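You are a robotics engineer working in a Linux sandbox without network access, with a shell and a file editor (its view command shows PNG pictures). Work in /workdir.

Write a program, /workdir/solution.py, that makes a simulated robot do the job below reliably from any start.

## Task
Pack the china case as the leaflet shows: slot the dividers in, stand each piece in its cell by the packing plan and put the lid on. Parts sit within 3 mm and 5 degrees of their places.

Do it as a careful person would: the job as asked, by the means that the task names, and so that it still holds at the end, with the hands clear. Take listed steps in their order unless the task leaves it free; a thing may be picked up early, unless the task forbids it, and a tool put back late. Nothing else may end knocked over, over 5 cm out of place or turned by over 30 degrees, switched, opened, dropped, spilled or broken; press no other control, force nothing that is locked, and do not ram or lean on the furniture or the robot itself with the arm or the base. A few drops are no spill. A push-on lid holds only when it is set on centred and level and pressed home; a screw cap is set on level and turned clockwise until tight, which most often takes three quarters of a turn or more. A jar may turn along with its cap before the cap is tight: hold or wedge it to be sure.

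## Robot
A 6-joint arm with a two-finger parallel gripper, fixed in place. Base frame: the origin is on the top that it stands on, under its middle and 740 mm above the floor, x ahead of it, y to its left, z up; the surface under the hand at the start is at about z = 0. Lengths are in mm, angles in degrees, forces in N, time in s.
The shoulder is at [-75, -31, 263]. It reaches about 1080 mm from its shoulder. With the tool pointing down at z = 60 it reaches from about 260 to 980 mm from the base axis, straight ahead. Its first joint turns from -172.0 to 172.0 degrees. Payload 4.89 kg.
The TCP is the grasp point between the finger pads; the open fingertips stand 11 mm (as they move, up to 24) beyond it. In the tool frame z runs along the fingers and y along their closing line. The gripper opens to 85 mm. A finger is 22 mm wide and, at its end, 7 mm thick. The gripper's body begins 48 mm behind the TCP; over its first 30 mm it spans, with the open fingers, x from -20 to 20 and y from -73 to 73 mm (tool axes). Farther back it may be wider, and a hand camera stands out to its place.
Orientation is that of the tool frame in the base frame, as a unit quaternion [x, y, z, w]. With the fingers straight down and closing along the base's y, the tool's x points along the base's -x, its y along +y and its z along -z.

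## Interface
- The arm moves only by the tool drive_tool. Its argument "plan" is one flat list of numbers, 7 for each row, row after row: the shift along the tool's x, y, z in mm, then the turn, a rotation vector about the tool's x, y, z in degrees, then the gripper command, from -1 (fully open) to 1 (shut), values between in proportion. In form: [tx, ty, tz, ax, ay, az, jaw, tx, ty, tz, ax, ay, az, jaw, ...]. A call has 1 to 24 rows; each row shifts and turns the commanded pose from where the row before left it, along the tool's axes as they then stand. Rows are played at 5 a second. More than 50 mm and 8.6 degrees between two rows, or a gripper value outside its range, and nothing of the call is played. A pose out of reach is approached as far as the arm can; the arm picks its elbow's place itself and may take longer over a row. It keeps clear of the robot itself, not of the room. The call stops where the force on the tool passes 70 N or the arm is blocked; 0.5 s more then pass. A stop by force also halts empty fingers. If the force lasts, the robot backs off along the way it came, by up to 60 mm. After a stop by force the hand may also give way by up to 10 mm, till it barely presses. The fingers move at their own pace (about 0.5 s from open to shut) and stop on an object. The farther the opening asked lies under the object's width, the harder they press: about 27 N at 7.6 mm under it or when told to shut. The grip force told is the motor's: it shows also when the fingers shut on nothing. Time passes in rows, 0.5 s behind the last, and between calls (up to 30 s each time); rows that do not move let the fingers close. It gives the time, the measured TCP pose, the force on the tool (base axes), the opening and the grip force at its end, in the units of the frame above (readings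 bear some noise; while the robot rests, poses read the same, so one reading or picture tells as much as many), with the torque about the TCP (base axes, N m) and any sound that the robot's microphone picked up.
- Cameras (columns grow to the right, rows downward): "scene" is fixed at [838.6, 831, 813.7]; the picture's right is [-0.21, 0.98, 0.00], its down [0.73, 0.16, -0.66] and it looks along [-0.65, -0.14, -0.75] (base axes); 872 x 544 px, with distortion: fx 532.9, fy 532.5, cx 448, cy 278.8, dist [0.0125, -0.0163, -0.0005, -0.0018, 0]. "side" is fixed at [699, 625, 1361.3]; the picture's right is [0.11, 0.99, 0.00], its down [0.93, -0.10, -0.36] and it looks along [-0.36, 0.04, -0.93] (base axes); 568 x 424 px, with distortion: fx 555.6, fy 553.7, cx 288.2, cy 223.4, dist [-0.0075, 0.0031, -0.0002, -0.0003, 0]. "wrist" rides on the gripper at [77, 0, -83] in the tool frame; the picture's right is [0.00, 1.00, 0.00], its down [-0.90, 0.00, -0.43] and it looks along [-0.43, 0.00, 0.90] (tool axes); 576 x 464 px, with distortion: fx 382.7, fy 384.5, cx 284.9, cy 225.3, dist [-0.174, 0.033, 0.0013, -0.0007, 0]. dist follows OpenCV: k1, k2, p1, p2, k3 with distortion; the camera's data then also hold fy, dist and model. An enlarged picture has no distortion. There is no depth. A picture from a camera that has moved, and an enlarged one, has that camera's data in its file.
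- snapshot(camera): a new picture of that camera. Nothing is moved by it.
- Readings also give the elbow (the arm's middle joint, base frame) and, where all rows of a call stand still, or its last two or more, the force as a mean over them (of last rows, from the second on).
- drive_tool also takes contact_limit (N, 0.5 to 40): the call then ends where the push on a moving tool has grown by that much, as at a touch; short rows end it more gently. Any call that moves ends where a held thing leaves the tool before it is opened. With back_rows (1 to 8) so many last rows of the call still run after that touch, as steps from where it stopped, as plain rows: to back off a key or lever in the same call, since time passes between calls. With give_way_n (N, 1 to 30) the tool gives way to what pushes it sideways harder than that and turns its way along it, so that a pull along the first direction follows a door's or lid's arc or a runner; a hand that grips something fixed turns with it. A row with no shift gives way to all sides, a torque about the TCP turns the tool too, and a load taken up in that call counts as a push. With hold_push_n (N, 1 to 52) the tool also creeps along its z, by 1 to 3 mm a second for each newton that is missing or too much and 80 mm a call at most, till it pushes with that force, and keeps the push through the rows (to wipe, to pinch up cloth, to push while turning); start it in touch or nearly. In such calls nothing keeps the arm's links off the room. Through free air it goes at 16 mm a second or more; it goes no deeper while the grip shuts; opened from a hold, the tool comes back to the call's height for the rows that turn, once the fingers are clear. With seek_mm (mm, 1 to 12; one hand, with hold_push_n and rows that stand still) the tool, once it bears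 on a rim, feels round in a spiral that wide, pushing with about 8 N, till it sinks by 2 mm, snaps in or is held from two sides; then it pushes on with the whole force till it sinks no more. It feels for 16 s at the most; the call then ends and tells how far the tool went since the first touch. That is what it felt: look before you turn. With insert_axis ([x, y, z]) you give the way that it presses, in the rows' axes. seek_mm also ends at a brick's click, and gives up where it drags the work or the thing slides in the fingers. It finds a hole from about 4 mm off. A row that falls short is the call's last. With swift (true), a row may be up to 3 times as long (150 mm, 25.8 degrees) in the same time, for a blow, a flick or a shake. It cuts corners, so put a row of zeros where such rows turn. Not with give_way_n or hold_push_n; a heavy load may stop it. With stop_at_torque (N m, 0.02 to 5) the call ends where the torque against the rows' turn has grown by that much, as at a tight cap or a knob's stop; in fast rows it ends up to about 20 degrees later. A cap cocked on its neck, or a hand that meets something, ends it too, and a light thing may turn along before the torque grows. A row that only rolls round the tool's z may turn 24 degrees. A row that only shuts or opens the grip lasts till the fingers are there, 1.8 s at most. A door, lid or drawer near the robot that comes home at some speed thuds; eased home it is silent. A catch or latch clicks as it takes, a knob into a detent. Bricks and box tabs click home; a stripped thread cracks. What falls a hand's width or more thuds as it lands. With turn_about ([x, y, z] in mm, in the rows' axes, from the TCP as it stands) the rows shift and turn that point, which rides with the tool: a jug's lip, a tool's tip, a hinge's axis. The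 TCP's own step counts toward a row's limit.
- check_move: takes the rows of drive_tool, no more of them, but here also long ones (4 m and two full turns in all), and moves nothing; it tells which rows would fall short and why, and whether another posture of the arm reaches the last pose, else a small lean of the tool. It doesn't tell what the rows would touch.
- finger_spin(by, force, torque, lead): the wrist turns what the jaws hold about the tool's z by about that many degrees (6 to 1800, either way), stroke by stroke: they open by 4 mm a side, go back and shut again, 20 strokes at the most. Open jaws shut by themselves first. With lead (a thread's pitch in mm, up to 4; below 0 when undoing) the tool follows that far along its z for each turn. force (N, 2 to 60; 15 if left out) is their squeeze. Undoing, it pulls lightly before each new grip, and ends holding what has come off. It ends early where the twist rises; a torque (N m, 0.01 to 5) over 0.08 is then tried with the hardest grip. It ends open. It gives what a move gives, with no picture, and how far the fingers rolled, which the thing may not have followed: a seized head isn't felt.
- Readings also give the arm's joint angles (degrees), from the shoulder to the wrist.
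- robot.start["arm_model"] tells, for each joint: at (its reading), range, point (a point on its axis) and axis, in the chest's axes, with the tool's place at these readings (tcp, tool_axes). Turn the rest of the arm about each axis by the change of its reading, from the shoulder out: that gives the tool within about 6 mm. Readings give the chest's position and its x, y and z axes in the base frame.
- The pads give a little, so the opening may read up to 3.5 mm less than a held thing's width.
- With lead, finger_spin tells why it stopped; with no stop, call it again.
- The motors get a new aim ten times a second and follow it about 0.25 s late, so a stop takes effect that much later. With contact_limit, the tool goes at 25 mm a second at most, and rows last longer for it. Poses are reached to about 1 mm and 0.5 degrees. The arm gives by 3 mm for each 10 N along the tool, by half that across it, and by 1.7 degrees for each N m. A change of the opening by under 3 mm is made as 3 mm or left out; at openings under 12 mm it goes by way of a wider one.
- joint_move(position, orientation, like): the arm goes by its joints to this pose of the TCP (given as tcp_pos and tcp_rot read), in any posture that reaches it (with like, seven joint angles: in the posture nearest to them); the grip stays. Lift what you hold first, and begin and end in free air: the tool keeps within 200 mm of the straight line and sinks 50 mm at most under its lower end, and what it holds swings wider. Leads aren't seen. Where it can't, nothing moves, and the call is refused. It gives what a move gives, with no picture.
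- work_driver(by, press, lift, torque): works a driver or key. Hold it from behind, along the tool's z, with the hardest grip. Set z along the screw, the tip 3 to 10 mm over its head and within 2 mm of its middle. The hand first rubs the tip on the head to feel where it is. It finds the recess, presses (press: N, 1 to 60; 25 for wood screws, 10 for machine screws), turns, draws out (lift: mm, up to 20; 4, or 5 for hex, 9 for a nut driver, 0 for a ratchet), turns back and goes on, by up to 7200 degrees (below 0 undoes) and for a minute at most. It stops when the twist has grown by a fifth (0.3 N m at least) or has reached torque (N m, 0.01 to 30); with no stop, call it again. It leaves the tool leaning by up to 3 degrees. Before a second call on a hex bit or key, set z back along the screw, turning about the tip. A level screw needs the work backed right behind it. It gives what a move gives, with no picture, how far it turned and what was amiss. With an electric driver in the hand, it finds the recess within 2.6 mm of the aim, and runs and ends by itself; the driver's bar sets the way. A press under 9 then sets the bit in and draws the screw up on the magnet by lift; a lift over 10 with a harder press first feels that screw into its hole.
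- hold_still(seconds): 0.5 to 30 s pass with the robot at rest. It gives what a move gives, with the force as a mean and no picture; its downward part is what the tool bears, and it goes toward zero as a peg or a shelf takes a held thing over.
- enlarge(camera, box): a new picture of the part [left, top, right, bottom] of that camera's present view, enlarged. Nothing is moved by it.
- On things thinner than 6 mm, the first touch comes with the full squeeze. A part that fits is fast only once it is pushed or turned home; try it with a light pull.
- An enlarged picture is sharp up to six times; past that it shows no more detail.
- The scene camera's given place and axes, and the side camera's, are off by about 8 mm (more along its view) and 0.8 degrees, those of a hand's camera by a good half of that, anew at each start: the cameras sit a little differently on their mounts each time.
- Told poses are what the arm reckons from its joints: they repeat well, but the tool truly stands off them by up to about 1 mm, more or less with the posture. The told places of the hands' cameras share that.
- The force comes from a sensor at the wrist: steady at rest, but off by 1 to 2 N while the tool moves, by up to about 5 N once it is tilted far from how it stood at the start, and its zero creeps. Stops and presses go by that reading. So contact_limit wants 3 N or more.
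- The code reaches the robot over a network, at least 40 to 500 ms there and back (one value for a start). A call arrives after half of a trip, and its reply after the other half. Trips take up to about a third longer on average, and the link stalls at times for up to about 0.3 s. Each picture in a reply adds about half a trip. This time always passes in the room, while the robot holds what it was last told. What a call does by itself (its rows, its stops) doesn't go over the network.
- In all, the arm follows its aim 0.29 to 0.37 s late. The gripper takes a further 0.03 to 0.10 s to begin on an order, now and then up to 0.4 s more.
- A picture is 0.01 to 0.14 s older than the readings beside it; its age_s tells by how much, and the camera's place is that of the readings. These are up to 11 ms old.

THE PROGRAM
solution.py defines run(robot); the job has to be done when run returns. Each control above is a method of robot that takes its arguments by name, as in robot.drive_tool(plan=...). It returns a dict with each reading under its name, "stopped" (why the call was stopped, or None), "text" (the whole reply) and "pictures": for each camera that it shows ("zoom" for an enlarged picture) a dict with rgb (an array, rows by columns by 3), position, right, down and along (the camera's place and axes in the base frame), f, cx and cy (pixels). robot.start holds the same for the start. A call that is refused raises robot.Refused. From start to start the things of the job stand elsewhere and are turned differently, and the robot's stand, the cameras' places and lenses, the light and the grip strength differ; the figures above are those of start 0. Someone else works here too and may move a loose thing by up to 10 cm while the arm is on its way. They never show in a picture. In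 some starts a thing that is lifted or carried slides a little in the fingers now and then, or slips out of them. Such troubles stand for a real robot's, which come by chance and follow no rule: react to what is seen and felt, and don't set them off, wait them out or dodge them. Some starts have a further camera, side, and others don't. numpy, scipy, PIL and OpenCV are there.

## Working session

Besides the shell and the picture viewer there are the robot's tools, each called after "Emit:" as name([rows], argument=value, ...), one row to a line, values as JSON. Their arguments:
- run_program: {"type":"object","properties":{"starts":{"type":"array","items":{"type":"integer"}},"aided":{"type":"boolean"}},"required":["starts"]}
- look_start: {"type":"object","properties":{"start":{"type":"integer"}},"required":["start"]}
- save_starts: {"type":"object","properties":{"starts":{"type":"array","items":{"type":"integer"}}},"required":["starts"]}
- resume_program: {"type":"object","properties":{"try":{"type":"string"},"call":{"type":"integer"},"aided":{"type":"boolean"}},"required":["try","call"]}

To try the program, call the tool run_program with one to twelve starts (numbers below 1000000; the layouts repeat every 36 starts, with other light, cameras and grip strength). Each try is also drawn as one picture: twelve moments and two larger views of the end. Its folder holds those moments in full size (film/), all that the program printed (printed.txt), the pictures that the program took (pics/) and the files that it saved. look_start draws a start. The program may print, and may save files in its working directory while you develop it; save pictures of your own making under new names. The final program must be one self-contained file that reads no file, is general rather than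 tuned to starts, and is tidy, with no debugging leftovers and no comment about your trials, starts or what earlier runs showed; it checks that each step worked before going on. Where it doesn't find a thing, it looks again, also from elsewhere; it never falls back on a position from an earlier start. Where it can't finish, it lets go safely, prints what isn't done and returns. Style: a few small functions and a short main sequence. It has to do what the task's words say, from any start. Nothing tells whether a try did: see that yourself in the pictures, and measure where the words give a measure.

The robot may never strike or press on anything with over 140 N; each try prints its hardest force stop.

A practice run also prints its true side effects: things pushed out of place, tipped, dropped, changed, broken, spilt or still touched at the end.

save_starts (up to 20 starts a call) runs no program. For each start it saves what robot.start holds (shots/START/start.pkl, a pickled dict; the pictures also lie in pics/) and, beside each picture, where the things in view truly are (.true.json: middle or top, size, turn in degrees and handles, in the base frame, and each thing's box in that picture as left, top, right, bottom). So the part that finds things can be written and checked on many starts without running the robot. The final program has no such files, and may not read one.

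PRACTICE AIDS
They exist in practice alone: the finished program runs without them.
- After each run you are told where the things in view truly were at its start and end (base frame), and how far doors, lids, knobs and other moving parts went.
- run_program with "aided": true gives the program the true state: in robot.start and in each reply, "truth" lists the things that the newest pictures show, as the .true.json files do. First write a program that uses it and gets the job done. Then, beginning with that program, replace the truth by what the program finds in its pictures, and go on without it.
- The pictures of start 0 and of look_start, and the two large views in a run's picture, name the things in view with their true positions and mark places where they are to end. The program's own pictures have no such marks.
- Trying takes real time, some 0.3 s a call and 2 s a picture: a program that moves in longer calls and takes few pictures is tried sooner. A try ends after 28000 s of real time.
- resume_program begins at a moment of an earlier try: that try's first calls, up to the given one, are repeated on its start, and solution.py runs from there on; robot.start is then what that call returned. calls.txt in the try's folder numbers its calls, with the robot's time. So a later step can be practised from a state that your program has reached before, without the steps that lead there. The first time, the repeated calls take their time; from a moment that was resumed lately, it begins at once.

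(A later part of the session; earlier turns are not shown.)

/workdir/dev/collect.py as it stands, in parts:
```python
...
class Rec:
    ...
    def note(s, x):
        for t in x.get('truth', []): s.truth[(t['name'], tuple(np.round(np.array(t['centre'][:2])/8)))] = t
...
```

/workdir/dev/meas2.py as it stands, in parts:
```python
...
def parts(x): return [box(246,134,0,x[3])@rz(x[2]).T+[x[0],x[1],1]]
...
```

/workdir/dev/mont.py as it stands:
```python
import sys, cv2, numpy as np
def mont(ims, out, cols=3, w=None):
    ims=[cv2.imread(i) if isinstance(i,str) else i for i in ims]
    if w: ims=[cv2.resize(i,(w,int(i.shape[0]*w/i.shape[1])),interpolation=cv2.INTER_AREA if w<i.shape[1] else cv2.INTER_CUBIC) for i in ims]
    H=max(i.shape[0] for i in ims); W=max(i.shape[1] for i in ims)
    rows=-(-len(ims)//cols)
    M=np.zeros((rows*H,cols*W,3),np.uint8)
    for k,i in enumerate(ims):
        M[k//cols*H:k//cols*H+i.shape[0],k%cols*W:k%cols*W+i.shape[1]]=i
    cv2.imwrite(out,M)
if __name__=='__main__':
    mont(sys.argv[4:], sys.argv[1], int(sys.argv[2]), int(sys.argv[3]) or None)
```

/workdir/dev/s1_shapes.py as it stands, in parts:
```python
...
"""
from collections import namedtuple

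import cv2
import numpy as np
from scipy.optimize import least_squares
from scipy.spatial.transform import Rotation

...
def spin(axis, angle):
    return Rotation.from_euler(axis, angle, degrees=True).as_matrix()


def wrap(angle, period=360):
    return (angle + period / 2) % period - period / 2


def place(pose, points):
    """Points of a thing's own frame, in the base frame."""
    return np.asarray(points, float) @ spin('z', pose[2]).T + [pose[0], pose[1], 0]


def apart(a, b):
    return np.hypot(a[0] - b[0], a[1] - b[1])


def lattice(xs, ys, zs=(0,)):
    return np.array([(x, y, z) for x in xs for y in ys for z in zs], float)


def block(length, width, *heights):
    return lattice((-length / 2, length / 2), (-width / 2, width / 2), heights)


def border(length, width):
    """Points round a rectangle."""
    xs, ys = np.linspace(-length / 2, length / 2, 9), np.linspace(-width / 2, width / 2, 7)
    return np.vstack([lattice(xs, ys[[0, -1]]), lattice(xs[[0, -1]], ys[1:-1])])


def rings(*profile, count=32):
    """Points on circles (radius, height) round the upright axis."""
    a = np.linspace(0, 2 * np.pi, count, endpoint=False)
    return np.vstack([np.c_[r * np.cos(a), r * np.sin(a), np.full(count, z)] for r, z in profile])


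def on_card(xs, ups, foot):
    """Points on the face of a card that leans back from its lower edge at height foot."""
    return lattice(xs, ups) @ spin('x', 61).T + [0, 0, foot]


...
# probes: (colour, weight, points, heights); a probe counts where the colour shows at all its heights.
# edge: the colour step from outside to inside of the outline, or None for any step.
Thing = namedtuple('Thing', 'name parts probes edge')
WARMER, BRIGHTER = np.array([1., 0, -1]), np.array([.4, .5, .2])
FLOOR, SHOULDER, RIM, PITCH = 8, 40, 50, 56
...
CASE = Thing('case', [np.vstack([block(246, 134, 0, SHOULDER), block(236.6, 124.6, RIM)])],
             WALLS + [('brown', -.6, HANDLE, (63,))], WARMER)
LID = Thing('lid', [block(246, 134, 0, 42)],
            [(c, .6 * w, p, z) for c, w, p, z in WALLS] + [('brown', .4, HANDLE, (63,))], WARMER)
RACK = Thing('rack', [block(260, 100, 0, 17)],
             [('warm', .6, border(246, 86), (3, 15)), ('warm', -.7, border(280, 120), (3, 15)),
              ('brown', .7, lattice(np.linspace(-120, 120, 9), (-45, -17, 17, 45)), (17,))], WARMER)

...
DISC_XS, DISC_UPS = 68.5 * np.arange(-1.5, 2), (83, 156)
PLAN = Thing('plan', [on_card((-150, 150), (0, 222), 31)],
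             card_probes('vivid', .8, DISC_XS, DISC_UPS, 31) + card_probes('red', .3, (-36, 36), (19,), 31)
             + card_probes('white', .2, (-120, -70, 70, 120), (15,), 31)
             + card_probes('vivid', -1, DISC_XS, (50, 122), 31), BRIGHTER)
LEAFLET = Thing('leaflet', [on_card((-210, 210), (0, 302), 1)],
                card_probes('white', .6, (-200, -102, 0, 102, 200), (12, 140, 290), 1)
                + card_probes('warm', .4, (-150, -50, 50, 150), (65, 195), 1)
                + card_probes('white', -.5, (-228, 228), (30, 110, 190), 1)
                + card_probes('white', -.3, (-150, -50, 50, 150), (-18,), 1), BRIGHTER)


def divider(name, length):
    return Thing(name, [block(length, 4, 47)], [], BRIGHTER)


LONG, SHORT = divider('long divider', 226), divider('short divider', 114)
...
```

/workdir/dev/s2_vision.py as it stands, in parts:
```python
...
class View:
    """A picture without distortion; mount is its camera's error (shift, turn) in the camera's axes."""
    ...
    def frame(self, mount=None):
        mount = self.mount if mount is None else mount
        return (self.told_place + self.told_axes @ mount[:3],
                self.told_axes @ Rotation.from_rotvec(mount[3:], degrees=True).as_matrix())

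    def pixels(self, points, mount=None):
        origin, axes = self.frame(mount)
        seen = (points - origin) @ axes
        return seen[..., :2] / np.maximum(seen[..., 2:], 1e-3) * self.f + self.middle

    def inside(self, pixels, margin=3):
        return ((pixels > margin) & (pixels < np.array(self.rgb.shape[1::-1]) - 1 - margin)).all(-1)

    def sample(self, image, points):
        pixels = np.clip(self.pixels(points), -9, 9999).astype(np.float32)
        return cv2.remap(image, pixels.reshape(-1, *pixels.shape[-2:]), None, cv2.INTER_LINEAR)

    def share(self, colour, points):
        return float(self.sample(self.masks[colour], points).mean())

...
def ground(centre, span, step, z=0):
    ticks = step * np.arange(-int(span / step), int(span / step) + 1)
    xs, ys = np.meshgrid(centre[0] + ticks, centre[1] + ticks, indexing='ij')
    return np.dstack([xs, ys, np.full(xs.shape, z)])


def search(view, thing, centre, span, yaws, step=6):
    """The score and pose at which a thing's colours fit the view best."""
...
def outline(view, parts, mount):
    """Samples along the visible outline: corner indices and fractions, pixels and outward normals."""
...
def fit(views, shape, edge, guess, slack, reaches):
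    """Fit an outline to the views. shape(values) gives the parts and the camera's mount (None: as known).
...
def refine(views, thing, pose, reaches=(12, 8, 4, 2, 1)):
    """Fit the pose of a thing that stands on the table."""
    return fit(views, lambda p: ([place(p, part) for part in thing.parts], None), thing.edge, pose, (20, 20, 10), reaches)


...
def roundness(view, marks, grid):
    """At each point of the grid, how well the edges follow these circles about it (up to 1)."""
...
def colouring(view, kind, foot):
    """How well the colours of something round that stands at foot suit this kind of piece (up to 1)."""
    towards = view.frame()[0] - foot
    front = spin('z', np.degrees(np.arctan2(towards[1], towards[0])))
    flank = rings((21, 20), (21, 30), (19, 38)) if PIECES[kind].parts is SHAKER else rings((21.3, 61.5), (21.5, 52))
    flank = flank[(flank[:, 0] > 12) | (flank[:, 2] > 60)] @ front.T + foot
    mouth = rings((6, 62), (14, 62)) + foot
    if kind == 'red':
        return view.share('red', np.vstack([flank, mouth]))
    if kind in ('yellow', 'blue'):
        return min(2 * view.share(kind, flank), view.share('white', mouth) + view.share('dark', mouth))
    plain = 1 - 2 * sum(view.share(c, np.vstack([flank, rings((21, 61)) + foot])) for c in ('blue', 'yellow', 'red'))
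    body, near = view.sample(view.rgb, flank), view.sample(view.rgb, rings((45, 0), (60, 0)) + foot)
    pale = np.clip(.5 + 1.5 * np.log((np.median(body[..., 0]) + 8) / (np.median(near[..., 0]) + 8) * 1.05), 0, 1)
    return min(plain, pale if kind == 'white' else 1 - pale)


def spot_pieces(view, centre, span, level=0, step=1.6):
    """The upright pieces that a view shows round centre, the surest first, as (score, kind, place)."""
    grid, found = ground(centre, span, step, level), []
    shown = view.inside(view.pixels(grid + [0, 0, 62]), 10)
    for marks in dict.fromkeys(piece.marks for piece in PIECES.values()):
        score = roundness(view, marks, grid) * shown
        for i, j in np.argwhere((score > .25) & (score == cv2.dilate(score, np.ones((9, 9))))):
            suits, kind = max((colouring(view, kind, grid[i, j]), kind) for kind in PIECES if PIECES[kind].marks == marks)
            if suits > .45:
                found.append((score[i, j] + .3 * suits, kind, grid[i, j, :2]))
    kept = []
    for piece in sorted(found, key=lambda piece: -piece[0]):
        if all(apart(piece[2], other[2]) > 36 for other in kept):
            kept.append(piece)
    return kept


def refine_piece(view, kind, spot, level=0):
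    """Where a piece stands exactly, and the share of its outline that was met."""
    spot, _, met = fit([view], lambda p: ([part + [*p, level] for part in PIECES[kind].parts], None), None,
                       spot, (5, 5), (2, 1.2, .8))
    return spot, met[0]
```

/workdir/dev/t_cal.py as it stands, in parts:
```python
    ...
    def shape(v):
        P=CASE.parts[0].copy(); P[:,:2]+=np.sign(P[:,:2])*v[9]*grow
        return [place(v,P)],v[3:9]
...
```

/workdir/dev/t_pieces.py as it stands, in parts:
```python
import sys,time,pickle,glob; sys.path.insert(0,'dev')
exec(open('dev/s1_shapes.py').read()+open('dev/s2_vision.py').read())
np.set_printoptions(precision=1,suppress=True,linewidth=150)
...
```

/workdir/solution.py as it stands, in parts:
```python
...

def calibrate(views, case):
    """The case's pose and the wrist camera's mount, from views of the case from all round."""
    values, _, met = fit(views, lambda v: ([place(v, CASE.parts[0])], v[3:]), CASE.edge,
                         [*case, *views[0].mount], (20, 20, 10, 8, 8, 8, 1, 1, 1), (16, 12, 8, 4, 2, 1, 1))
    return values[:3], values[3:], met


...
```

```bash
cd /workdir
python3 - <<'E'
import re
s=open('dev/s1_shapes.py').read()
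s=s.replace("""# edge: the colour step from outside to inside of the outline, or None for any step.
Thing = namedtuple('Thing', 'name parts probes edge')""","""# edge: the colour step from outside to inside of the outline. bulk: points that the hand keeps off.
Thing = namedtuple('Thing', 'name parts probes edge bulk')""")
s=s.replace("""def rings(""","""def sheet(length, width, height):
    return lattice(*(np.linspace(-side / 2, side / 2, int(side / 8) + 1) for side in (length, width)), (height,))


def rings(""")
s=s.replace("HANDLE, (63,))], WARMER)\nLID","HANDLE, (63,))], WARMER, sheet(246, 134, 46))\nLID")
s=s.replace("HANDLE, (63,))], WARMER)\nRACK","HANDLE, (63,))], WARMER,\n            np.vstack([sheet(246, 134, 42), sheet(70, 16, 66)]))\nRACK")
s=s.replace("(17,))], WARMER)","(17,))], WARMER,\n             sheet(260, 100, 17))")
s=s.replace("(50, 122), 31), BRIGHTER)","(50, 122), 31), BRIGHTER,\n             on_card(np.linspace(-150, 150, 21), np.linspace(-30, 222, 18), 31))")
s=s.replace("(-18,), 1), BRIGHTER)","(-18,), 1), BRIGHTER,\n                on_card(np.linspace(-210, 210, 29), np.linspace(0, 302, 21), 1))")
s=s[:s.index("\n\ndef divider(")]+'''LONG = Thing('long divider', [block(226, 4, 47)], [], BRIGHTER, sheet(226, 4, 47))
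SHORT = Thing('short divider', [block(114, 4, 47)], [], BRIGHTER, sheet(114, 4, 47))

# marks: circles that show whole from above. width: what the fingers close on.
Piece = namedtuple('Piece', 'name parts marks width')
EGG_CUP = [rings((19.7, 61.5)), rings((22.5, 61), (22, 48), (19.5, 34), (14, 24)), rings((19, 0), (19, 3))]
CORDIAL = [rings((18.5, 63)), rings((21.5, 63), (17.5, 0))]
SHAKER = [rings((11, 66)), rings((17, 60)), rings((17, 48), (17, 59)), rings((16, 46), (21.5, 28), (21.5, 18), (20.5, 0))]
PIECES = {
    'yellow': Piece('yellow egg cup', EGG_CUP, ((19.7, 61.5), (22.5, 61)), 45),
    'blue': Piece('blue egg cup', EGG_CUP, ((19.7, 61.5), (22.5, 61)), 45),
    'dark': Piece('pepper shaker', SHAKER, ((11, 66), (17, 60)), 34),
    'white': Piece('salt shaker', SHAKER, ((11, 66), (17, 60)), 34),
    'red': Piece('cordial cup', CORDIAL, ((18.5, 63), (21.5, 63)), 43),
}
CONTENTS = ('yellow', 'yellow', 'blue', 'blue', 'dark', 'white', 'red', 'red')  # in the leaflet's order
'''
s=s.replace("from scipy.optimize import least_squares\n","from scipy.optimize import least_squares, linear_sum_assignment\nfrom scipy.spatial import cKDTree\n")
open('dev/s1_shapes.py','w').write(s)

s=open('dev/s2_vision.py').read()
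a=s.index("    body, near = view.sample"); b=s.index("def spot_pieces")
s=s[:a]+'''    body, near = view.sample(view.rgb, flank), view.sample(view.rgb, rings((32, 20), (42, 20)) + foot)
    paler = np.log((np.median(body[..., 0]) + 8) / (np.percentile(near[..., 0], 35) + 8))
    pale = np.clip(view.share('white', flank) + paler + .3, 0, 1)
    return min(plain, pale if kind == 'white' else 1 - pale)


'''+'''def refine_piece(view, kind, spot, level=0):
    """Where a piece stands exactly, and the share of its outline that was met."""
    spot, _, met = fit([view], lambda p: ([part + [*p, level] for part in PIECES[kind].parts], None), None,
                       spot, (5, 5), (2, 1.2, .8))
    return spot, met[0]


def spot_pieces(view, centre, span, step=1.6):
    """The upright pieces that a view shows on the table round centre, as (score, kind, place)."""
    grid, found = ground(centre, span, step), []
    shown = view.inside(view.pixels(grid + [0, 0, 62]), 10)
    for marks in dict.fromkeys(piece.marks for piece in PIECES.values()):
        score = roundness(view, marks, grid) * shown
        for i, j in np.argwhere((score > .45) & (score == cv2.dilate(score, np.ones((9, 9))))):
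            suits, kind = max((colouring(view, kind, grid[i, j]), kind) for kind in PIECES if PIECES[kind].marks == marks)
            if suits > .45:
                spot, met = refine_piece(view, kind, grid[i, j, :2])
                found.append((score[i, j] + .3 * suits + met, kind, spot))
    return distinct(piece for piece in found if piece[0] > 1.5)


def distinct(pieces):
    """Of sightings at the same place the surest, and these in order."""
    kept = []
    for piece in sorted(pieces, key=lambda piece: -piece[0]):
        if all(apart(piece[2], other[2]) > 36 for other in kept):
            kept.append(piece)
    return kept


def spot_dividers(view, rack):
    """The dividers that stand in the rack, as (thing, pose)."""
    found, along = [], np.arange(-170, 171.)
    for row in (-35, 0, 35):
        light = view.sample(view.rgb, place(rack, lattice(along, row + np.arange(-10, 11), (47,))))[0, :, 1]
        light = np.log(light.reshape(len(along), -1) + 8)
        ridge = np.max([light[:, k - 1:k + 2].mean(1) - np.maximum(light[:, k - 4], light[:, k + 4]) for k in range(6, 15)], 0)
        score = np.clip(ridge, 0, .25) - .12
        for thing in (LONG, SHORT, SHORT):
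            length = int(np.ptp(thing.parts[0][:, 0]))
            means = np.convolve(score, np.ones(length) / length, 'same')
            if means.max() > .09:
                middle = means.argmax()
                found.append((thing, np.array([*place(rack, [along[middle], row, 0])[:2], rack[2]])))
                score[max(middle - length // 2, 0):middle + length // 2] = -1
    return found


def read_plan(view, card):
    """The kind of piece for each cell (along, across) of the case, or None if the card doesn't show clearly."""
    cells, shares = [], []
    for up, across in zip(DISC_UPS, (-.5, .5)):
        for x, along in zip(DISC_XS, np.arange(-1.5, 2)):
            disc = place(card, on_card(x + np.array([-9, 0, 9]), up + np.array([-9, 0, 9]), 31))
            cells.append((PITCH * along, PITCH * across))
            shares.append([view.share(kind, disc) * (1 - (kind in ('dark', 'white')) * .2) for kind in CONTENTS])
    kinds, chosen = linear_sum_assignment(np.transpose(shares), maximize=True)
    if np.array(shares)[chosen, kinds].min() > .45:
        return [(CONTENTS[kind], cells[cell]) for kind, cell in zip(kinds, chosen)]
'''
open('dev/s2_vision.py','w').write(s)
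E
cat > dev/t_plan.py <<'E'
import sys,time,pickle,glob; sys.path.insert(0,'dev')
exec(open('dev/s1_shapes.py').read()+open('dev/s2_vision.py').read())
D=pickle.load(open('dev/scenes.pkl','rb')); from collections import Counter
C=Counter(); ang=[]
for s,(pic,m,tr) in D.items():
    v=View(pic,np.zeros(6)); o,A=v.frame(); mid=o-A[:,2]*o[2]/A[2,2]
    sc,p=search(v,PLAN,mid,620,range(0,360,5)); p2=refine([v],PLAN,p)[0]
    for n,q in (('raw',p),('ref',p2)):
        r=read_plan(v,q); key=None if r is None else ' '.join(k[0] for k,c in sorted(r,key=lambda r:r[1][::-1]))
        C[n,key]+=1
        if r is None: print(s,n,round(sc,2),np.round(p2-p))
    a0=np.degrees(np.arctan2(mid[1],mid[0]-60)); ang+=[wrap(np.degrees(np.arctan2(t['centre'][1],t['centre'][0]-60))-a0) for t in tr if t['name']!='leaflet']
print(C,np.percentile(ang,[0,1,50,99,100]))
for f in sorted(glob.glob('runs/008*/log.pkl')):
    L=pickle.load(open(f,'rb')); T=[t for p in L['pics'] for t in p['truth']]; rack=[t for t in T if 'rack' in t['name']][0]; rack=np.array([*rack['centre'][:2],rack['yaw']])
    DV={tuple(t['centre'][:2]) for t in T if 'divider' in t['name'] and 'rack' not in t['name']}
    for p in L['pics'][:8]:
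        v=View(p['pic'],L['mount'])
        if not v.inside(v.pixels(place(rack,RACK.parts[0]))).all(): continue
        sc,r=search(v,RACK,rack,100,range(0,180,4)); r,_,met=refine([v],RACK,r); out=[]
        for th,q in spot_dividers(v,r):
            q2,_,m=refine([v],th,q,(2,1.5,1)); out.append('%s %.0f/%.1f m%.2f'%(th.name[0],min(apart(q,c) for c in DV),min(apart(q2,c) for c in DV),m[0]))
        print(f[5:16],'%.2f'%sc,np.round(met,2),'%.1f'%apart(r,rack),out)
E
python3 dev/t_plan.py; sed -i 's/for sc,k,xy in spot_pieces(v,L\[.case.\],620):/for sc,k,xy in spot_pieces(v,L["case"],620):/' dev/t_pieces.py; python3 dev/t_pieces.py 'runs/008*' | grep -E "salt|pepp|false|start" | cut -c1-150
```

```text
3 raw 1.01 [ 1.  7. -3.]
3 ref 1.01 [ 1.  7. -3.]
47 raw 1.08 [ 2.  1. -5.]
47 ref 1.08 [ 2.  1. -5.]
49 raw 1.06 [ 3.  1. -3.]
49 ref 1.06 [ 3.  1. -3.]
Counter({('raw', 'r y r w b d y b'): 63, ('ref', 'r y r w b d y b'): 63, ('raw', None): 3, ('ref', None): 3}) [-52.52340443 -42.40099707  -1.94552966  43.59283132  49.96080777]
008_start1/ 0.98 [0.84] 0.9 ['l 1/0.9 m0.99', 's 0/0.9 m1.00', 'l 37/37.2 m0.88']
008_start1/ 0.88 [0.73] 9.3 []
008_start1/ 0.98 [0.79] 9.3 ['l 5/2.0 m0.98', 's 5/2.8 m1.00', 'l 34/37.9 m0.58']
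008_start12 0.82 [0.75] 2.8 ['l 2/1.6 m0.98', 's 2/2.4 m1.00']
008_start12 1.03 [1.] 2.6 ['l 1/2.0 m1.00', 's 1/2.5 m1.00', 'l 39/37.7 m0.92']
008_start22 1.03 [0.94] 1.2 ['l 2/1.2 m0.99', 's 1/1.8 m1.00', 'l 37/37.9 m0.87']
008_start22 0.98 [1.] 2.1 ['l 1/1.7 m1.00', 's 2/1.8 m1.00', 'l 40/39.8 m0.92']
008_start22 0.76 [0.98] 1.6 ['l 1/1.2 m0.99', 's 2/1.3 m1.00', 'l 39/39.0 m0.88']
008_start25 0.91 [0.85] 1.5 ['l 0/0.7 m0.98', 's 1/1.2 m1.00', 's 2/0.4 m1.00']
008_start25 0.97 [0.9] 3.9 ['l 3/1.2 m0.96', 's 4/2.1 m1.00', 'l 36/37.9 m0.89']
start 1 0.8
   salt w177/74/1.9 w180/83/2.9 hw173/71/2.6 hw180/66/2.1 hw200/86/0.1
   pepp d200/89/1.3 d180/76/2.8 d193/80/1.3 hd187/78/1.2 hd191/79/0.6
  false 0 []
start 12 0.8
   salt w171/87/2.6 hw172/70/1.8 hw155/74/1.3 hw179/68/0.6
   pepp d190/76/2.4 d191/86/3.4 d193/75/2.5 d177/73/2.8 hd164/70/4.1 hd188/76/0.1 hd192/80/1.5
  false 0 []
start 22 0.8
   salt w178/95/9.0 hw162/61/3.3 hw172/78/0.6 hw156/64/2.9 hw181/81/0.6
   pepp d182/83/3.4 d172/79/3.2 d183/91/1.8 d174/75/2.3 d191/85/1.6 d189/91/1.3 d156/77/3.5
  false 0 []
start 25 0.8
   salt w175/75/6.1 hw190/78/0.9
   pepp d170/82/6.2 hd172/72/2.1 hd182/81/1.3
  false 0 []
```

```bash
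cd /workdir && python3 - <<'E'
s=open('dev/s2_vision.py').read()
a=s.index("        score = np.clip(ridge"); b=s.index("def read_plan")
s=s[:a]+'''        strips = ndimage.label(ndimage.binary_closing(ndimage.median_filter(ridge, 7) > .1, np.ones(17)))[0]
        for strip, in ndimage.find_objects(strips):
            for thing in (LONG, SHORT):
                if abs(len(along[strip]) - np.ptp(thing.bulk[:, 0])) < 16:
                    found.append((thing, np.array([*place(rack, [along[strip].mean(), row, 0])[:2], rack[2]])))
    return found


'''+s[b:]
open('dev/s2_vision.py','w').write(s)
s=open('dev/s1_shapes.py').read()
s=s.replace("import numpy as np\n","import numpy as np\nfrom scipy import ndimage\n")
open('dev/s1_shapes.py','w').write(s)
E
python3 dev/t_plan.py | tail -10; python3 - <<'E'
import sys,pickle; sys.path.insert(0,'/workdir/dev')
from mont import *
exec(open('/workdir/dev/s1_shapes.py').read()+open('/workdir/dev/s2_vision.py').read())
D=pickle.load(open('/workdir/dev/scenes.pkl','rb')); ims=[]
for s in (3,47,49):
    pic,m,tr=D[s]; v=View(pic,np.zeros(6)); o,A=v.frame(); mid=o-A[:,2]*o[2]/A[2,2]
    sc,p=search(v,PLAN,mid,620,range(0,360,5)); c=v.pixels(place(p,on_card((0,),(110,),31)))[0]
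    ims.append(cv2.resize(cv2.getRectSubPix(pic['rgb'][...,::-1].copy(),(240,220),tuple(map(float,c))),None,fx=1.6,fy=1.6))
    print(s,[[(k,round(v.share(k,place(p,on_card(x+np.array([-9,0,9]),up+np.array([-9,0,9]),31))),1)) for k in PIECES if v.share(k,place(p,on_card(x+np.array([-9,0,9]),up+np.array([-9,0,9]),31)))>0.05] for up in DISC_UPS for x in DISC_XS])
mont(ims,'/workdir/v/a.png',3)
E
```

```text
008_start1/ 0.98 [0.84] 0.9 ['l 1/1.0 m0.99', 's 0/0.8 m1.00', 's 2/1.0 m1.00']
008_start1/ 0.88 [0.73] 9.3 []
008_start1/ 0.98 [0.79] 9.3 ['l 6/1.8 m0.98', 's 6/2.8 m1.00', 's 5/4.6 m0.03', 's 6/3.0 m1.00']
008_start12 0.82 [0.75] 2.8 ['l 2/1.7 m1.00', 's 3/2.5 m1.00']
008_start12 1.03 [1.] 2.6 ['s 2/2.1 m1.00', 's 2/3.4 m1.00']
008_start22 1.03 [0.94] 1.2 ['l 2/1.2 m0.99', 's 2/1.8 m1.00', 's 1/0.6 m0.98', 's 4/4.6 m0.95']
008_start22 0.98 [1.] 2.1 ['l 3/1.6 m1.00', 's 3/1.7 m1.00', 's 3/2.5 m1.00']
008_start22 0.76 [0.98] 1.6 ['l 2/1.2 m0.99', 's 2/1.3 m1.00', 's 2/0.9 m1.00', 's 2/2.1 m1.00']
008_start25 0.91 [0.85] 1.5 ['l 3/0.7 m0.98']
008_start25 0.97 [0.9] 3.9 ['l 3/1.2 m0.96', 's 4/2.1 m1.00', 's 3/1.6 m1.00', 's 5/4.8 m1.00']
3 [[('red', 0.9)], [('yellow', 1.0)], [('red', 1.0)], [('white', 1.0)], [('blue', 0.9)], [], [('yellow', 1.0)], [('blue', 1.0)]]
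47 [[('white', 0.2), ('red', 0.7)], [('yellow', 1.0)], [('red', 1.0)], [('white', 1.0)], [('blue', 0.6), ('white', 0.4)], [('dark', 0.6), ('white', 0.3)], [('yellow', 1.0)], [('blue', 0.9)]]
49 [[('red', 1.0)], [('yellow', 1.0)], [('red', 1.0)], [('white', 1.0)], [('blue', 1.0)], [('dark', 0.2)], [('yellow', 1.0)], [('blue', 1.0)]]
```

View /workdir/v/a.png

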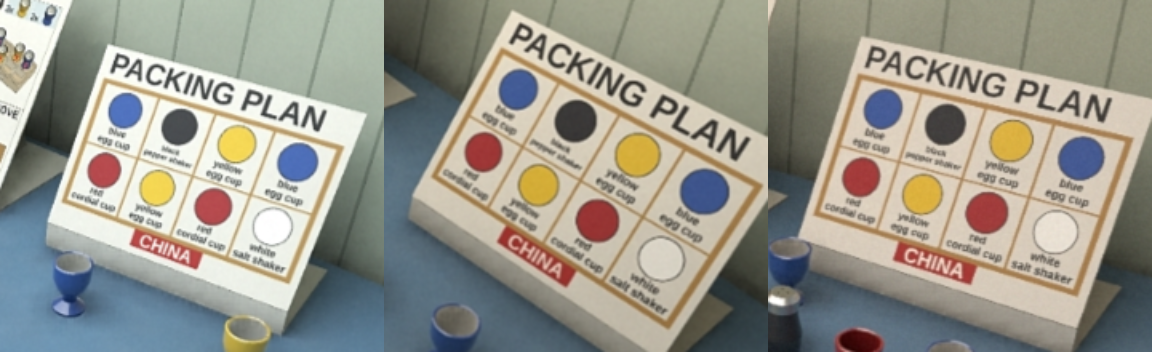

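```bash
cd /workdir && python3 - <<'E'
s=open('dev/s2_vision.py').read()
s=s[:s.index("def read_plan")]+'''def read_plan(view, card):
    """Each kind of piece with the middle of its cell, the label being towards -y; None if the card isn't clear."""
    face = view.sample(view.rgb, place(card, PLAN.bulk))[0]
    paper = np.median(face[face.sum(1) >= np.median(face.sum(1))], 0)
    cells, unlike = [], []
    for up, across in zip(DISC_UPS, (-.5, .5)):
        for x, along in zip(DISC_XS, np.arange(-1.5, 2)):
            disc = place(card, on_card(x + np.linspace(-8, 8, 5), up + np.linspace(-8, 8, 5), 31))
            ink = np.median(view.sample(view.rgb, disc)[0], 0) / paper
            cells.append((PITCH * along, PITCH * across))
            unlike.append([np.linalg.norm(ink - PIECES[kind].ink) for kind in CONTENTS])
    kinds, chosen = linear_sum_assignment(np.transpose(unlike))
    if np.array(unlike)[chosen, kinds].max() < .28:
        return [(CONTENTS[kind], cells[cell]) for kind, cell in zip(kinds, chosen)]
'''
open('dev/s2_vision.py','w').write(s)
s=open('dev/s1_shapes.py').read()
s=s.replace("width: what the fingers close on.\nPiece = namedtuple('Piece', 'name parts marks width')","width: what the fingers close on. ink: its colour on the plan.\nPiece = namedtuple('Piece', 'name parts marks width ink')")
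s=s.replace("(22.5, 61)), 45),\n    'blue'","(22.5, 61)), 45, (1, .85, .3)),\n    'blue'").replace("(22.5, 61)), 45),\n    'dark'","(22.5, 61)), 45, (.22, .38, .75)),\n    'dark'")
s=s.replace("(17, 60)), 34),\n    'white'","(17, 60)), 34, (.24, .24, .25)),\n    'white'").replace("(17, 60)), 34),\n    'red'","(17, 60)), 34, (1.04, 1.04, 1.06)),\n    'red'").replace("(21.5, 63)), 43),","(21.5, 63)), 43, (.75, .22, .23)),")
open('dev/s1_shapes.py','w').write(s)
E
sed -i 's/^    if np.array(unlike)\[chosen, kinds\].max() < .28:/    note(None, np.array(unlike)[chosen, kinds].max())\n&/' dev/s2_vision.py
sed -i 's/^D=pickle.load/W=[]\ndef note(t,*a): W.append(a[0])\nD=pickle.load/; s/^print(C,/print(np.percentile(W,[50,90,100]),C,/' dev/t_plan.py; python3 dev/t_plan.py | head -3; sed -i '/note(None/d' dev/s2_vision.py
```

```text
17 ref 1.11 [-1. -6.  0.]
24 ref 1.1 [-1.  3. -2.]
37 ref 1.09 [-3. -0. -4.]
```

```bash
cd /workdir && cat > dev/s3_arm.py <<'E'


# ---------------------------------------------------------------- moving

SHOULDER_AT = np.array([60., 0, 263])
STAND = sheet(280, 356, 100) + [15, -42, 0]
ABOVE_ALL, TRAVEL = 330, 160

# The fingers point down; the camera faces along heading; tilt swings the fingers that way.
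Stance = namedtuple('Stance', 'position heading tilt', defaults=[0])


def attitude(stance):
    return spin('z', stance.heading) @ spin('y', -stance.tilt) @ np.diag([-1., 1, -1])


def lifted(stance, by):
    return stance._replace(position=stance.position + [0, 0, by])


def at_height(stance, height):
    return lifted(stance, height - stance.position[2])


def posture(stance):
    """The first and last joint's angles, the arm's stretch and the middles of the wrist housings."""
    axes = attitude(stance)
    centre = stance.position - 242 * axes[:, 2]
    out = centre - SHOULDER_AT
    swing = np.degrees(np.arctan2(out[1], out[0]) - np.arcsin(min(134 / np.hypot(out[0], out[1]), 1)))
    across = spin('z', swing)[:, 1]
    link = np.cross(axes[:, 2], across)
    link /= np.linalg.norm(link)
    roll = np.degrees(np.arctan2(np.cross(-link, axes[:, 0]) @ axes[:, 2], -link @ axes[:, 0]))
    inner = centre - 100 * link - 134 * across
    ahead = (inner - SHOULDER_AT) @ spin('z', swing)[:, 0]
    return swing, roll, np.hypot(ahead, inner[2] - SHOULDER_AT[2]) * np.sign(ahead), np.array([centre, centre - 100 * link, inner])


def in_reach(stance):
    _, roll, stretch, _ = posture(stance)
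    return abs(roll) < 169 and 170 < stretch < 803


def hand(opening):
    """Balls (x, y, z, radius in the tool's frame) that cover the fingers, the gripper and its camera."""
    half = opening / 2
    balls = [(x, side * (half + 4), z, 6) for x in (-6, 6) for side in (-1, 1) for z in (16, 0)]
    balls += [ball for side in (-1, 1) for ball in ((0, side * (half + 14), -28, 14), (0, side * 52, -63, 23))]
    return np.array(balls + [(0, 0, -95, 42), (0, 0, -150, 45), (72, 0, -103, 36)], float)


def line(start, end, step=40):
    """Stances along a straight way, turning the way round that the last joint allows."""
    swings = [posture(stance)[0] for stance in (start, end)]
    ends = np.array([[*s.position, swing + wrap(s.heading - swing), s.tilt] for s, swing in zip((start, end), swings)])
    way = ends[1] - ends[0]
    count = int(max(np.linalg.norm(way[:3]) / step, np.hypot(*way[3:]) / 7.5)) + 1
    return [Stance(p[:3], *p[3:]) for p in np.linspace(*ends, count + 1)[1:]]


def route(start, end, height):
    """The corners of a way up, across at this height and down; drawn in where the arm is too short up there."""
    legs = []
    for stance in (start, end):
        low = at_height(stance, max(stance.position[2], TRAVEL))
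        high = at_height(stance, max(stance.position[2], height))
        while posture(high)[2] > 803:
            high = high._replace(position=high.position - (high.position - SHOULDER_AT) * [.01, .01, 0])
        legs.append([stance, low, high])
    return legs[0] + legs[1][::-1]


class Arm:
    def __init__(self, robot):
        self.robot, self.reading = robot, robot.start
        self.jaw, self.mount = -1., np.zeros(6)

    @property
    def position(self):
        return np.array(self.reading['tcp_pos'], float)

    @property
    def axes(self):
        return Rotation.from_quat(self.reading['tcp_rot']).as_matrix()

    @property
    def stance(self):
        heading = np.degrees(np.arctan2(-self.axes[0, 1], self.axes[1, 1]))
        return Stance(self.position, heading, np.degrees(np.arcsin(self.axes[:, 2] @ spin('z', heading)[:, 0])))

    def follow(self, poses, **options):
        """Drive through poses (position, axes). True if nothing stopped the tool."""
        rows, at, axes = [], self.position, self.axes
        for position, new_axes in poses:
            turn = Rotation.from_matrix(axes.T @ new_axes).as_rotvec(degrees=True)
            rows.append([*axes.T @ (position - at), *turn, self.jaw])
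            at, axes = position, new_axes
        for first in range(0, len(rows), 24):
            self.reading = self.robot.drive_tool(plan=np.ravel(rows[first:first + 24]).tolist(), **options)
            if self.reading['stopped']:
                return False
        return True

    def move(self, stance, step=40, **options):
        return self.follow([(s.position, attitude(s)) for s in line(self.stance, stance, step)], **options)

    def feel_down(self, stance, step=5, force=4):
        """Go down gently to the stance or to the first touch. Gives the height that is left over."""
        self.move(stance, step, contact_limit=force)
        return self.position[2] - stance.position[2]

    def settle(self, stance):
        """The joints stick within half a degree: twice the same swing onto the stance cancels that."""
        axes = attitude(stance)
        aside = (stance.position + [3, 3, 8], axes @ Rotation.from_rotvec([1.5, 1.5, 2], degrees=True).as_matrix())
        for _ in range(2):
            self.follow([aside, (stance.position, axes)])

    def set_opening(self, width):
        self.jaw = float(np.clip(1 - width / 42.5, -1, 1))
        self.follow([(self.position, self.axes)])

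    def look(self, camera='wrist', zoom=1):
        size = np.array(self.robot.start['pictures'][camera]['rgb'].shape[1::-1])
        box = np.r_[size * (1 - 1 / zoom), size * (1 + 1 / zoom)] / 2
        picture = self.robot.enlarge(camera=camera, box=np.rint(box).astype(int).tolist())['pictures']['zoom']
        return View(picture, self.mount if camera == 'wrist' else np.zeros(6))
E
cat > dev/s4_bench.py <<'E'


# ---------------------------------------------------------------- the table

class Setback(Exception):
    """A step did not work out; it may be tried again."""


def require(condition, otherwise):
    if not condition:
        raise Setback(otherwise)


class Bench:
    """What is known of the things on the table, and the ways of the hand among them."""

    def __init__(self, robot):
        self.arm = Arm(robot)
        self.poses, self.pieces, self.load = {}, [], np.zeros((0, 4))
        self.cameras = [camera for camera in ('scene', 'side') if camera in robot.start['pictures']]
        eye, along = (np.array(robot.start['pictures']['scene'][key]) for key in ('position', 'along'))
        self.middle = eye - along * eye[2] / along[2]

    def obstacles(self, but=None):
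        points = [STAND] + [place(self.poses[t.name], t.bulk) for t in (CASE, LID, RACK, PLAN, LEAFLET) if t.name in self.poses]
        points += [rings((22, 62), (22, 50), count=16) + [*spot, 0] for _, _, spot in self.pieces
                   if but is None or apart(spot, but) > 20]
        return cKDTree(np.vstack(points))

    def room(self, stances, opening, obstacles):
        """The least gap between hand, wrist or load and the obstacles."""
        balls = np.vstack([hand(opening), self.load])
        middles = [np.vstack([s.position + balls[:, :3] @ attitude(s).T, posture(s)[3]]) for s in stances]
        return (obstacles.query(middles)[0] - np.r_[balls[:, 3], 50, 50, 50]).min()

    def choose(self, stances, opening=85, wanted=15, but=None):
        """The first stance that is in reach and has the room wanted, else the roomiest."""
        obstacles, best = self.obstacles(but), (-3, None)
        for stance in stances:
            if in_reach(stance) and in_reach(at_height(stance, max(TRAVEL, stance.position[2]))):
                room = self.room([stance], opening, obstacles)
                if room >= wanted:
                    return stance
                best = max(best, (room, stance), key=lambda option: option[0])
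        require(best[1], 'the hand cannot get there')
        return best[1]

    def go(self, stance):
        """Travel there, as low as the things on the way allow."""
        obstacles, ways = self.obstacles(), []
        for height in (TRAVEL, 210, 270, ABOVE_ALL):
            corners = route(self.arm.stance, stance, height)
            aloft = [s for a, b in zip(corners[1:4], corners[2:5]) for s in line(a, b, 20)]
            ways.append((min(self.room(aloft, self.arm.reading['opening'], obstacles), 12), -height, corners))
        note('go', np.round([w[0] for w in ways]))
        corners = max(ways, key=lambda way: way[:2])[2]
        for last, corner in zip(corners, corners[1:]):
            if np.linalg.norm(corner.position - last.position) + abs(wrap(corner.heading - last.heading)) > 1:
                require(self.arm.move(corner), f"the arm was stopped: {self.arm.reading['stopped']}")

    def look_at(self, spot, height, heading=None):
        """A view from above, facing along heading or the opposite way as nearly as can be."""
        heading = self.arm.stance.heading if heading is None else heading
        heading += 180 * (abs(wrap(heading - self.arm.stance.heading)) > 90)
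        self.go(self.choose(Stance(place((*spot[:2], heading + turn), [-short, 0, height]), heading + turn)
                            for short in (0, 50, 100, 150, 220, 300) for turn in (0, 180, 30, -30, 150, -150, 60, -60, 90, -90)))
        return self.arm.look()

    def tour(self):
        """Views of the whole table from the hand, beginning near it."""
        bearing = np.degrees(np.arctan2(self.middle[1], self.middle[0] - SHOULDER_AT[0]))
        stops = [Stance(place((60, 0, bearing + turn), [out, 0, ABOVE_ALL]), bearing + turn + facing)
                 for turn in (-42, -14, 14, 42) for out, facing in ((420, 0), (720, 0), (460, 140))]
        while stops:
            stops.sort(key=lambda stop: -apart(stop.position, self.arm.position))
            self.go(stops.pop())
            yield self.arm.look()

    def glimpse(self, views, thing):
        """Roughly where a thing is, if one of these views shows it well."""
        yaws = range(0, 360 if thing in (PLAN, LEAFLET) else 180, 5)
        score, pose = max((search(view, thing, self.middle, 620, yaws) for view in views), key=lambda found: found[0])
        note('glimpse', thing.name, round(score, 2), pose.round())
        return pose if score > .53 else None

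    def guesses(self, thing):
        if thing.name in self.poses:
            yield self.poses[thing.name]
        for view in chain(map(self.arm.look, self.cameras), self.tour()):
            pose = self.glimpse([view], thing)
            if pose is not None:
                yield pose

    def pin_down(self, view, thing, guess):
        """Take the pose of a thing near guess from this view, keeping track of which end is which."""
        score, pose = search(view, thing, guess, 150, guess[2] + np.arange(-40, 41, 4))
        pose, _, met = refine([view], thing, pose)
        note('pin', thing.name, round(score, 2), met.round(2), pose.round(1))
        if score < .55 or met[0] < .6:
            return False
        before = self.poses.get(thing.name, pose)[2]
        self.poses[thing.name] = np.array([*pose[:2], before + wrap(pose[2] - before, 180)])
        return True

    def find(self, thing, height):
        """Go and look at a thing: where it was, else where the fixed cameras or a tour show it."""
        for guess in self.guesses(thing):
            for level in dict.fromkeys((height, ABOVE_ALL)):
                view = self.look_at(guess, level, guess[2] + 90)
                if self.pin_down(view, thing, guess):
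                    if level == height and apart(guess, self.poses[thing.name]) < 25:
                        return view
                    view = self.look_at(self.poses[thing.name], height, guess[2] + 90)
                    if self.pin_down(view, thing, self.poses[thing.name]):
                        return view
        raise Setback(f'the {thing.name} is not to be seen')

    def note_pieces(self, view):
        """Add the pieces that stand on the table in this view."""
        seen = spot_pieces(view, self.middle, 620)
        outside = [piece for piece in seen if not within(self.poses[CASE.name], piece[2], 130, 75)]
        self.pieces = distinct(self.pieces + outside)
E
cat > dev/s5_job.py <<'E'


# ---------------------------------------------------------------- the job

TILTS = (0, -10, -20, 10, -30, 20, -38, -45)


def survey(bench):
    """Find the things, the side of the case that bears the label, and how the wrist camera truly sits."""
    arm = bench.arm
    arm.move(at_height(arm.stance, ABOVE_ALL))
    fixed = [arm.look(camera) for camera in bench.cameras]
    for thing in (PLAN, LEAFLET, LID, RACK):
        pose = bench.glimpse(fixed, thing)
        if pose is not None:
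            bench.poses[thing.name] = pose
    bench.poses[CASE.name] = bench.glimpse(fixed, CASE)
    bench.find(CASE, ABOVE_ALL)
    case, views = bench.poses[CASE.name], []
    above = Stance(np.array([*case[:2], ABOVE_ALL]), 0)
    for turn in range(-150, 151, 60):
        bench.go(above._replace(heading=posture(above)[0] + turn))
        views.append(arm.look())
    for side, back, height in ((90, 115, 200), (90, -10, 150), (-90, -10, 150), (-90, 115, 200)):
        bench.go(bench.choose(Stance(place(case + [0, 0, side + turn], [-back, 0, height + up]), case[2] + side + turn)
                              for up in (0, 50, 100) for turn in (0, 15, -15, 30, -30)))
        views.append(arm.look())
    case, mount, met = calibrate(views, case)
    note('calibrate', case.round(2), mount.round(2), met.round(2))
    require(met.min() > .5, 'the case did not stay in its place')
    arm.mount[:] = mount
    labels = [max(view.share('red', place(case, lattice(np.linspace(-32, 32, 17), (side,), (12, 16, 20, 24, 28))))
                  for view in views if (view.frame()[0] - place(case, [0, 0, 0])) @ spin('z', case[2])[:, 1] / side > 2)
              for side in (-67, 67)]
    note('labels', np.round(labels, 2))
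    require(max(labels) > .2 > min(labels), 'the label on the case is not to be seen')
    bench.poses[CASE.name] = case + [0, 0, 180 * np.argmax(labels)]
    for view in views[:6]:
        bench.note_pieces(view)
    note('pieces', [(kind, spot.round()) for _, kind, spot in bench.pieces])
    return next(filter(None, (read_plan(view, bench.poses[PLAN.name]) for view in fixed)))


def grip_stance(pinch, heading, tilt):
    """The stance at which the ends of the pads close on this point."""
    return Stance(pinch - 12 * attitude(Stance(pinch, heading, tilt))[:, 2], heading, tilt)


def take(bench, stance, width, name):
    """Come down round a thing, grip it and lift it."""
    arm = bench.arm
    require(arm.feel_down(stance) < 2.5, f'something is in the way at the {name}')
    arm.set_opening(0)
    require(abs(arm.reading['opening'] - width + 1.5) < 3.2, f'the fingers missed the {name}')
    gripped = arm.stance
    note('gripped', name)
    arm.look()
    arm.move(at_height(stance, TRAVEL), step=20)
    arm.look()
    return gripped


def insert(bench, seat, depth):
    """Lower what is held into its snug seat, feeling for the opening if it comes down on the rim."""
    arm = bench.arm
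    bench.go(lifted(seat, depth + 15))
    arm.settle(lifted(seat, depth + 4))
    arm.look()
    left = arm.feel_down(lifted(seat, depth - 6), step=1, force=3)
    note('entry', round(left, 1))
    for size in (1, 1.5, 2, 3):
        if arm.position[2] < seat.position[2] + depth - 4:
            break
        here, beats = arm.stance, np.linspace(0, 2 * np.pi, 25)[1:]
        wiggle = [Stance(here.position + place((0, 0, seat.heading), [size * np.sin(t), size * np.sin(3 * t), 0]),
                         seat.heading + .45 * size * np.sin(2 * t), seat.tilt) for t in beats]
        arm.follow([(s.position, attitude(s)) for s in wiggle], hold_push_n=4)
        note('wiggled', size, round(arm.position[2] - seat.position[2], 1))
    arm.feel_down(at_height(arm.stance, seat.position[2] - 2), step=3, force=10)
    note('seated', round(arm.position[2] - seat.position[2], 1))
    return arm.position[2] - seat.position[2] < 2


def let_go(bench, opening):
    bench.arm.set_opening(opening)
    bench.load = np.zeros((0, 4))
    bench.arm.move(at_height(bench.arm.stance, TRAVEL), step=20)


def slot_divider(bench, thing, slot):
    arm = bench.arm
    arm.set_opening(85)
    bench.find(CASE, 170)
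    view = bench.find(RACK, 250)
    found = [pose for seen, pose in spot_dividers(view, bench.poses[RACK.name]) if seen is thing]
    require(found, f'no {thing.name} is in the rack')
    pose = min(found, key=lambda pose: apart(pose, SHOULDER_AT))
    view = bench.look_at(pose, 170, pose[2] + 90)
    pose, doubt, met = refine([view], thing, pose, (5, 3, 2, 1))
    note('divider', pose.round(1), doubt.round(2), met.round(2))
    aside = 0 if thing is LONG else 28
    stance = bench.choose((grip_stance(place(pose, [side * aside, 0, 36]), pose[2] + turn, tilt)
                           for tilt in TILTS for side, turn in ((-1, 0), (1, 180), (1, 0), (-1, 180))), 20, 4)
    arm.set_opening(20)
    bench.go(lifted(stance, 45))
    gripped = take(bench, stance, 4, thing.name)
    offset = place((0, 0, -gripped.heading), gripped.position - [*pose[:2], 0]) * [1, 0, 1] + [0, 0, 3]
    bench.load = np.array([[*(np.array([x, 0, 20]) - offset) @ attitude(gripped._replace(heading=0)), 20]
                           for x in np.linspace(-1, 1, 7) * (thing.bulk[:, 0].max() - 15)])
    case = bench.poses[CASE.name]
    headings = case[2] + np.array([0, 180]) + 90 * (thing is SHORT)
    seats = [Stance(place((*place(case, [slot, 0, 0])[:2], h), offset), h, stance.tilt) for h in headings]
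    seat = bench.choose([lifted(seat, 70) for seat in seats], 4)
    insert(bench, lifted(seat, -70), 42)
    let_go(bench, 14)


def pack_piece(bench, kind, cell):
    arm, piece = bench.arm, PIECES[kind]
    arm.set_opening(piece.width + 16)
    views = bench.tour()
    while not any(seen == kind for _, seen, _ in bench.pieces):
        bench.note_pieces(next(views))
    spot = next(spot for _, seen, spot in bench.pieces if seen == kind)
    turns = sorted(range(-180, 180, 15), key=abs)
    stance = bench.choose((grip_stance(np.array([*spot, 57]), arm.stance.heading + turn, tilt)
                           for tilt in TILTS for turn in turns), piece.width + 16, 8, spot)
    bench.go(lifted(stance, 50))
    bench.pieces = [other for other in bench.pieces if apart(other[2], spot) > 20]
    found = [at for _, seen, at in spot_pieces(arm.look(), spot, 40) if seen == kind and apart(at, spot) < 20]
    require(found, f'the {piece.name} is no longer there')
    note('piece', kind, found[0].round(1), round(stance.heading), stance.tilt)
    stance = grip_stance(np.array([*found[0], 57]), *stance[1:])
    arm.move(lifted(stance, 35))
    take(bench, stance, piece.width, piece.name)
    bench.load = np.array([[*np.array([0, 0, z - 69]) @ attitude(stance._replace(heading=0)), 23] for z in (20, 45)])
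    case = bench.poses[CASE.name]
    headings = sorted(case[2] + np.arange(45, 360, 90), key=lambda h: abs(wrap(h - stance.heading)))
    seat = bench.choose(grip_stance(place(case, [*cell, 57 + FLOOR + 80]), h, stance.tilt) for h in headings)
    bench.go(seat)
    arm.look()
    arm.feel_down(lifted(seat, -74))
    note('placed', round(arm.feel_down(lifted(seat, -83), step=1.5, force=3) - 3, 1))
    let_go(bench, piece.width + 10)
    arm.set_opening(85)
    view = arm.look()
    bench.pin_down(view, CASE, case)
    at, met = refine_piece(view, kind, place(case, [*cell, 0])[:2], FLOOR)
    note('sits', (at - place(case, [*cell, 0])[:2]).round(1), round(met, 2))


def close_lid(bench):
    arm = bench.arm
    arm.set_opening(85)
    bench.find(CASE, 170)
    bench.find(LID, 170)
    pose = bench.poses[LID.name]
    stance = bench.choose((grip_stance(place(pose, [0, 0, 56]), pose[2] + turn, tilt) for tilt in TILTS for turn in (0, 180)), 36, 1)
    arm.set_opening(36)
    bench.go(lifted(stance, 45))
    gripped = take(bench, stance, 16, 'lid')
    del bench.poses[LID.name]
    offset = place((0, 0, -gripped.heading), gripped.position - [*pose[:2], 0]) * [1, 0, 1]
    bench.load = np.array([[*(point - offset) @ attitude(gripped._replace(heading=0)), 21] for point in border(225, 113) + [0, 0, 21]])
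    case = bench.poses[CASE.name]
    seats = [Stance(place((*case[:2], h), offset + [0, 0, SHOULDER]), h, stance.tilt) for h in case[2] + np.array([0, 180])]
    seat = bench.choose([lifted(seat, 60) for seat in seats], 16)
    insert(bench, lifted(seat, -60), 10)
    let_go(bench, 40)


def run(robot):
    bench = Bench(robot)
    plan = survey(bench)
    slot_divider(bench, LONG, 0)
    for slot in (-PITCH, 0, PITCH):
        slot_divider(bench, SHORT, slot)
    for kind, cell in plan:
        pack_piece(bench, kind, cell)
    close_lid(bench)
    bench.find(CASE, 250)
E
cat > dev/dbg.py <<'E'


# ---------------------------------------------------------------- development only
import pickle, time, traceback
LOG = open('log.txt', 'w'); STATE = {}
np.set_printoptions(precision=2, suppress=True, linewidth=200)
def note(*a):
    print('#', *a, file=LOG, flush=True); STATE['tag'] = str(a[0])
class Rec:
    def __init__(s, r):
        s.r = r; s.start = r.start; s.Refused = r.Refused; s.pics = []; s.n = 0; s.last = r.start; s.seen = {}
    def __getattr__(s, name):
        def f(**k):
            x = getattr(s.r, name)(**k); s.n += 1
            if 'tcp_pos' in x: s.last = x
            p = np.array(s.last['tcp_pos']); A = Rotation.from_quat(s.last['tcp_rot']).as_matrix(); h = np.degrees(np.arctan2(-A[0, 1], A[1, 1]))
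            held = ''
            T = [t for t in x.get('truth') or [] if 'rack' not in t['name'] and t['name'] != 'china case']
            if T and s.last['grip_force'] > 5:
                t = min(T, key=lambda t: np.linalg.norm(t['centre'] - p))
                if np.linalg.norm(t['centre'] - p) < 90: held = '| %s %s yaw %.0f tilt %s' % (t['name'], np.round(spin('z', -h) @ (t['centre'] - p), 1), wrap(t['yaw'] - h, 180), t['tilt'])
            if name == 'enlarge':
                s.pics.append(dict(n=s.n, tag=STATE.get('tag'), camera=k['camera'], pic=x['pictures']['zoom'], truth=x.get('truth'), pos=p, axes=A, opening=s.last['opening']))
                print(s.n, 'pic', k['camera'], held, file=LOG, flush=True)
            else:
                o = ' '.join('%s=%s' % (a[:7], b) for a, b in k.items() if a != 'plan')
                snd = [l for l in x['text'].split('\n') if 'sound' in l.lower() or 'heard' in l.lower() or 'short' in l.lower()]
                print(s.n, 't%.0f' % x['clock'], 'r%d' % (len(k.get('plan', [])) // 7), o, p, 'h%.1f' % h, 'F', x['ft_force'], 'T', x['ft_torque'], 'o', x['opening'], x['stopped'] or '', *snd, held, file=LOG, flush=True)
            return x
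        return f
_run, _Bench = run, Bench
class Bench(_Bench):
    def __init__(s, r):
        super().__init__(r); STATE['bench'] = s
def run(robot):
    rec = Rec(robot); t0 = time.process_time()
    try:
        _run(rec)
    except Exception:
        traceback.print_exc(file=LOG); print('CRASH', traceback.format_exc()[-300:])
    note('cpu', round(time.process_time() - t0))
    b = STATE['bench']
    pickle.dump(dict(pics=rec.pics, mount=b.arm.mount, poses=b.poses), open('log.pkl', 'wb')); LOG.close()
E
cat > dev/build.sh <<'E'
#!/bin/bash
cd /workdir
if [ "$1" = dbg ]; then cat dev/s[1-9]_*.py dev/dbg.py > solution.py; else cat dev/s[1-9]_*.py | grep -v '^ *note(' > solution.py; fi
python3 -m py_compile solution.py && wc -l solution.py
E
chmod +x dev/build.sh
python3 - <<'E'
s=open('/workdir/dev/s1_shapes.py').read()
s=s.replace("from collections import namedtuple\n","from collections import namedtuple\nfrom itertools import chain\n")
s=s.replace("def lattice(",'''def within(pose, spot, along, across):
    """Whether a spot lies in a rectangle about the pose."""
    return (abs(place((0, 0, -pose[2]), [*(spot[:2] - pose[:2]), 0])[:2]) < (along, across)).all()


def lattice(''')
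open('/workdir/dev/s1_shapes.py','w').write(s)
s=open('/workdir/dev/s4_bench.py').read()
s=s.replace("360 if thing in (PLAN, LEAFLET) else 180","360 if thing is PLAN or thing is LEAFLET else 180")
open('/workdir/dev/s4_bench.py','w').write(s)
s=open('/workdir/dev/s5_job.py').read()
s=s.replace("    note('placed', round(arm.feel_down(lifted(seat, -83), step=1.5, force=3) - 3, 1))","    left = arm.feel_down(lifted(seat, -83), step=1.5, force=3)\n    note('placed', round(left - 3, 1))")
open('/workdir/dev/s5_job.py','w').write(s)
E
dev/build.sh dbg
```

```text
860 solution.py
```

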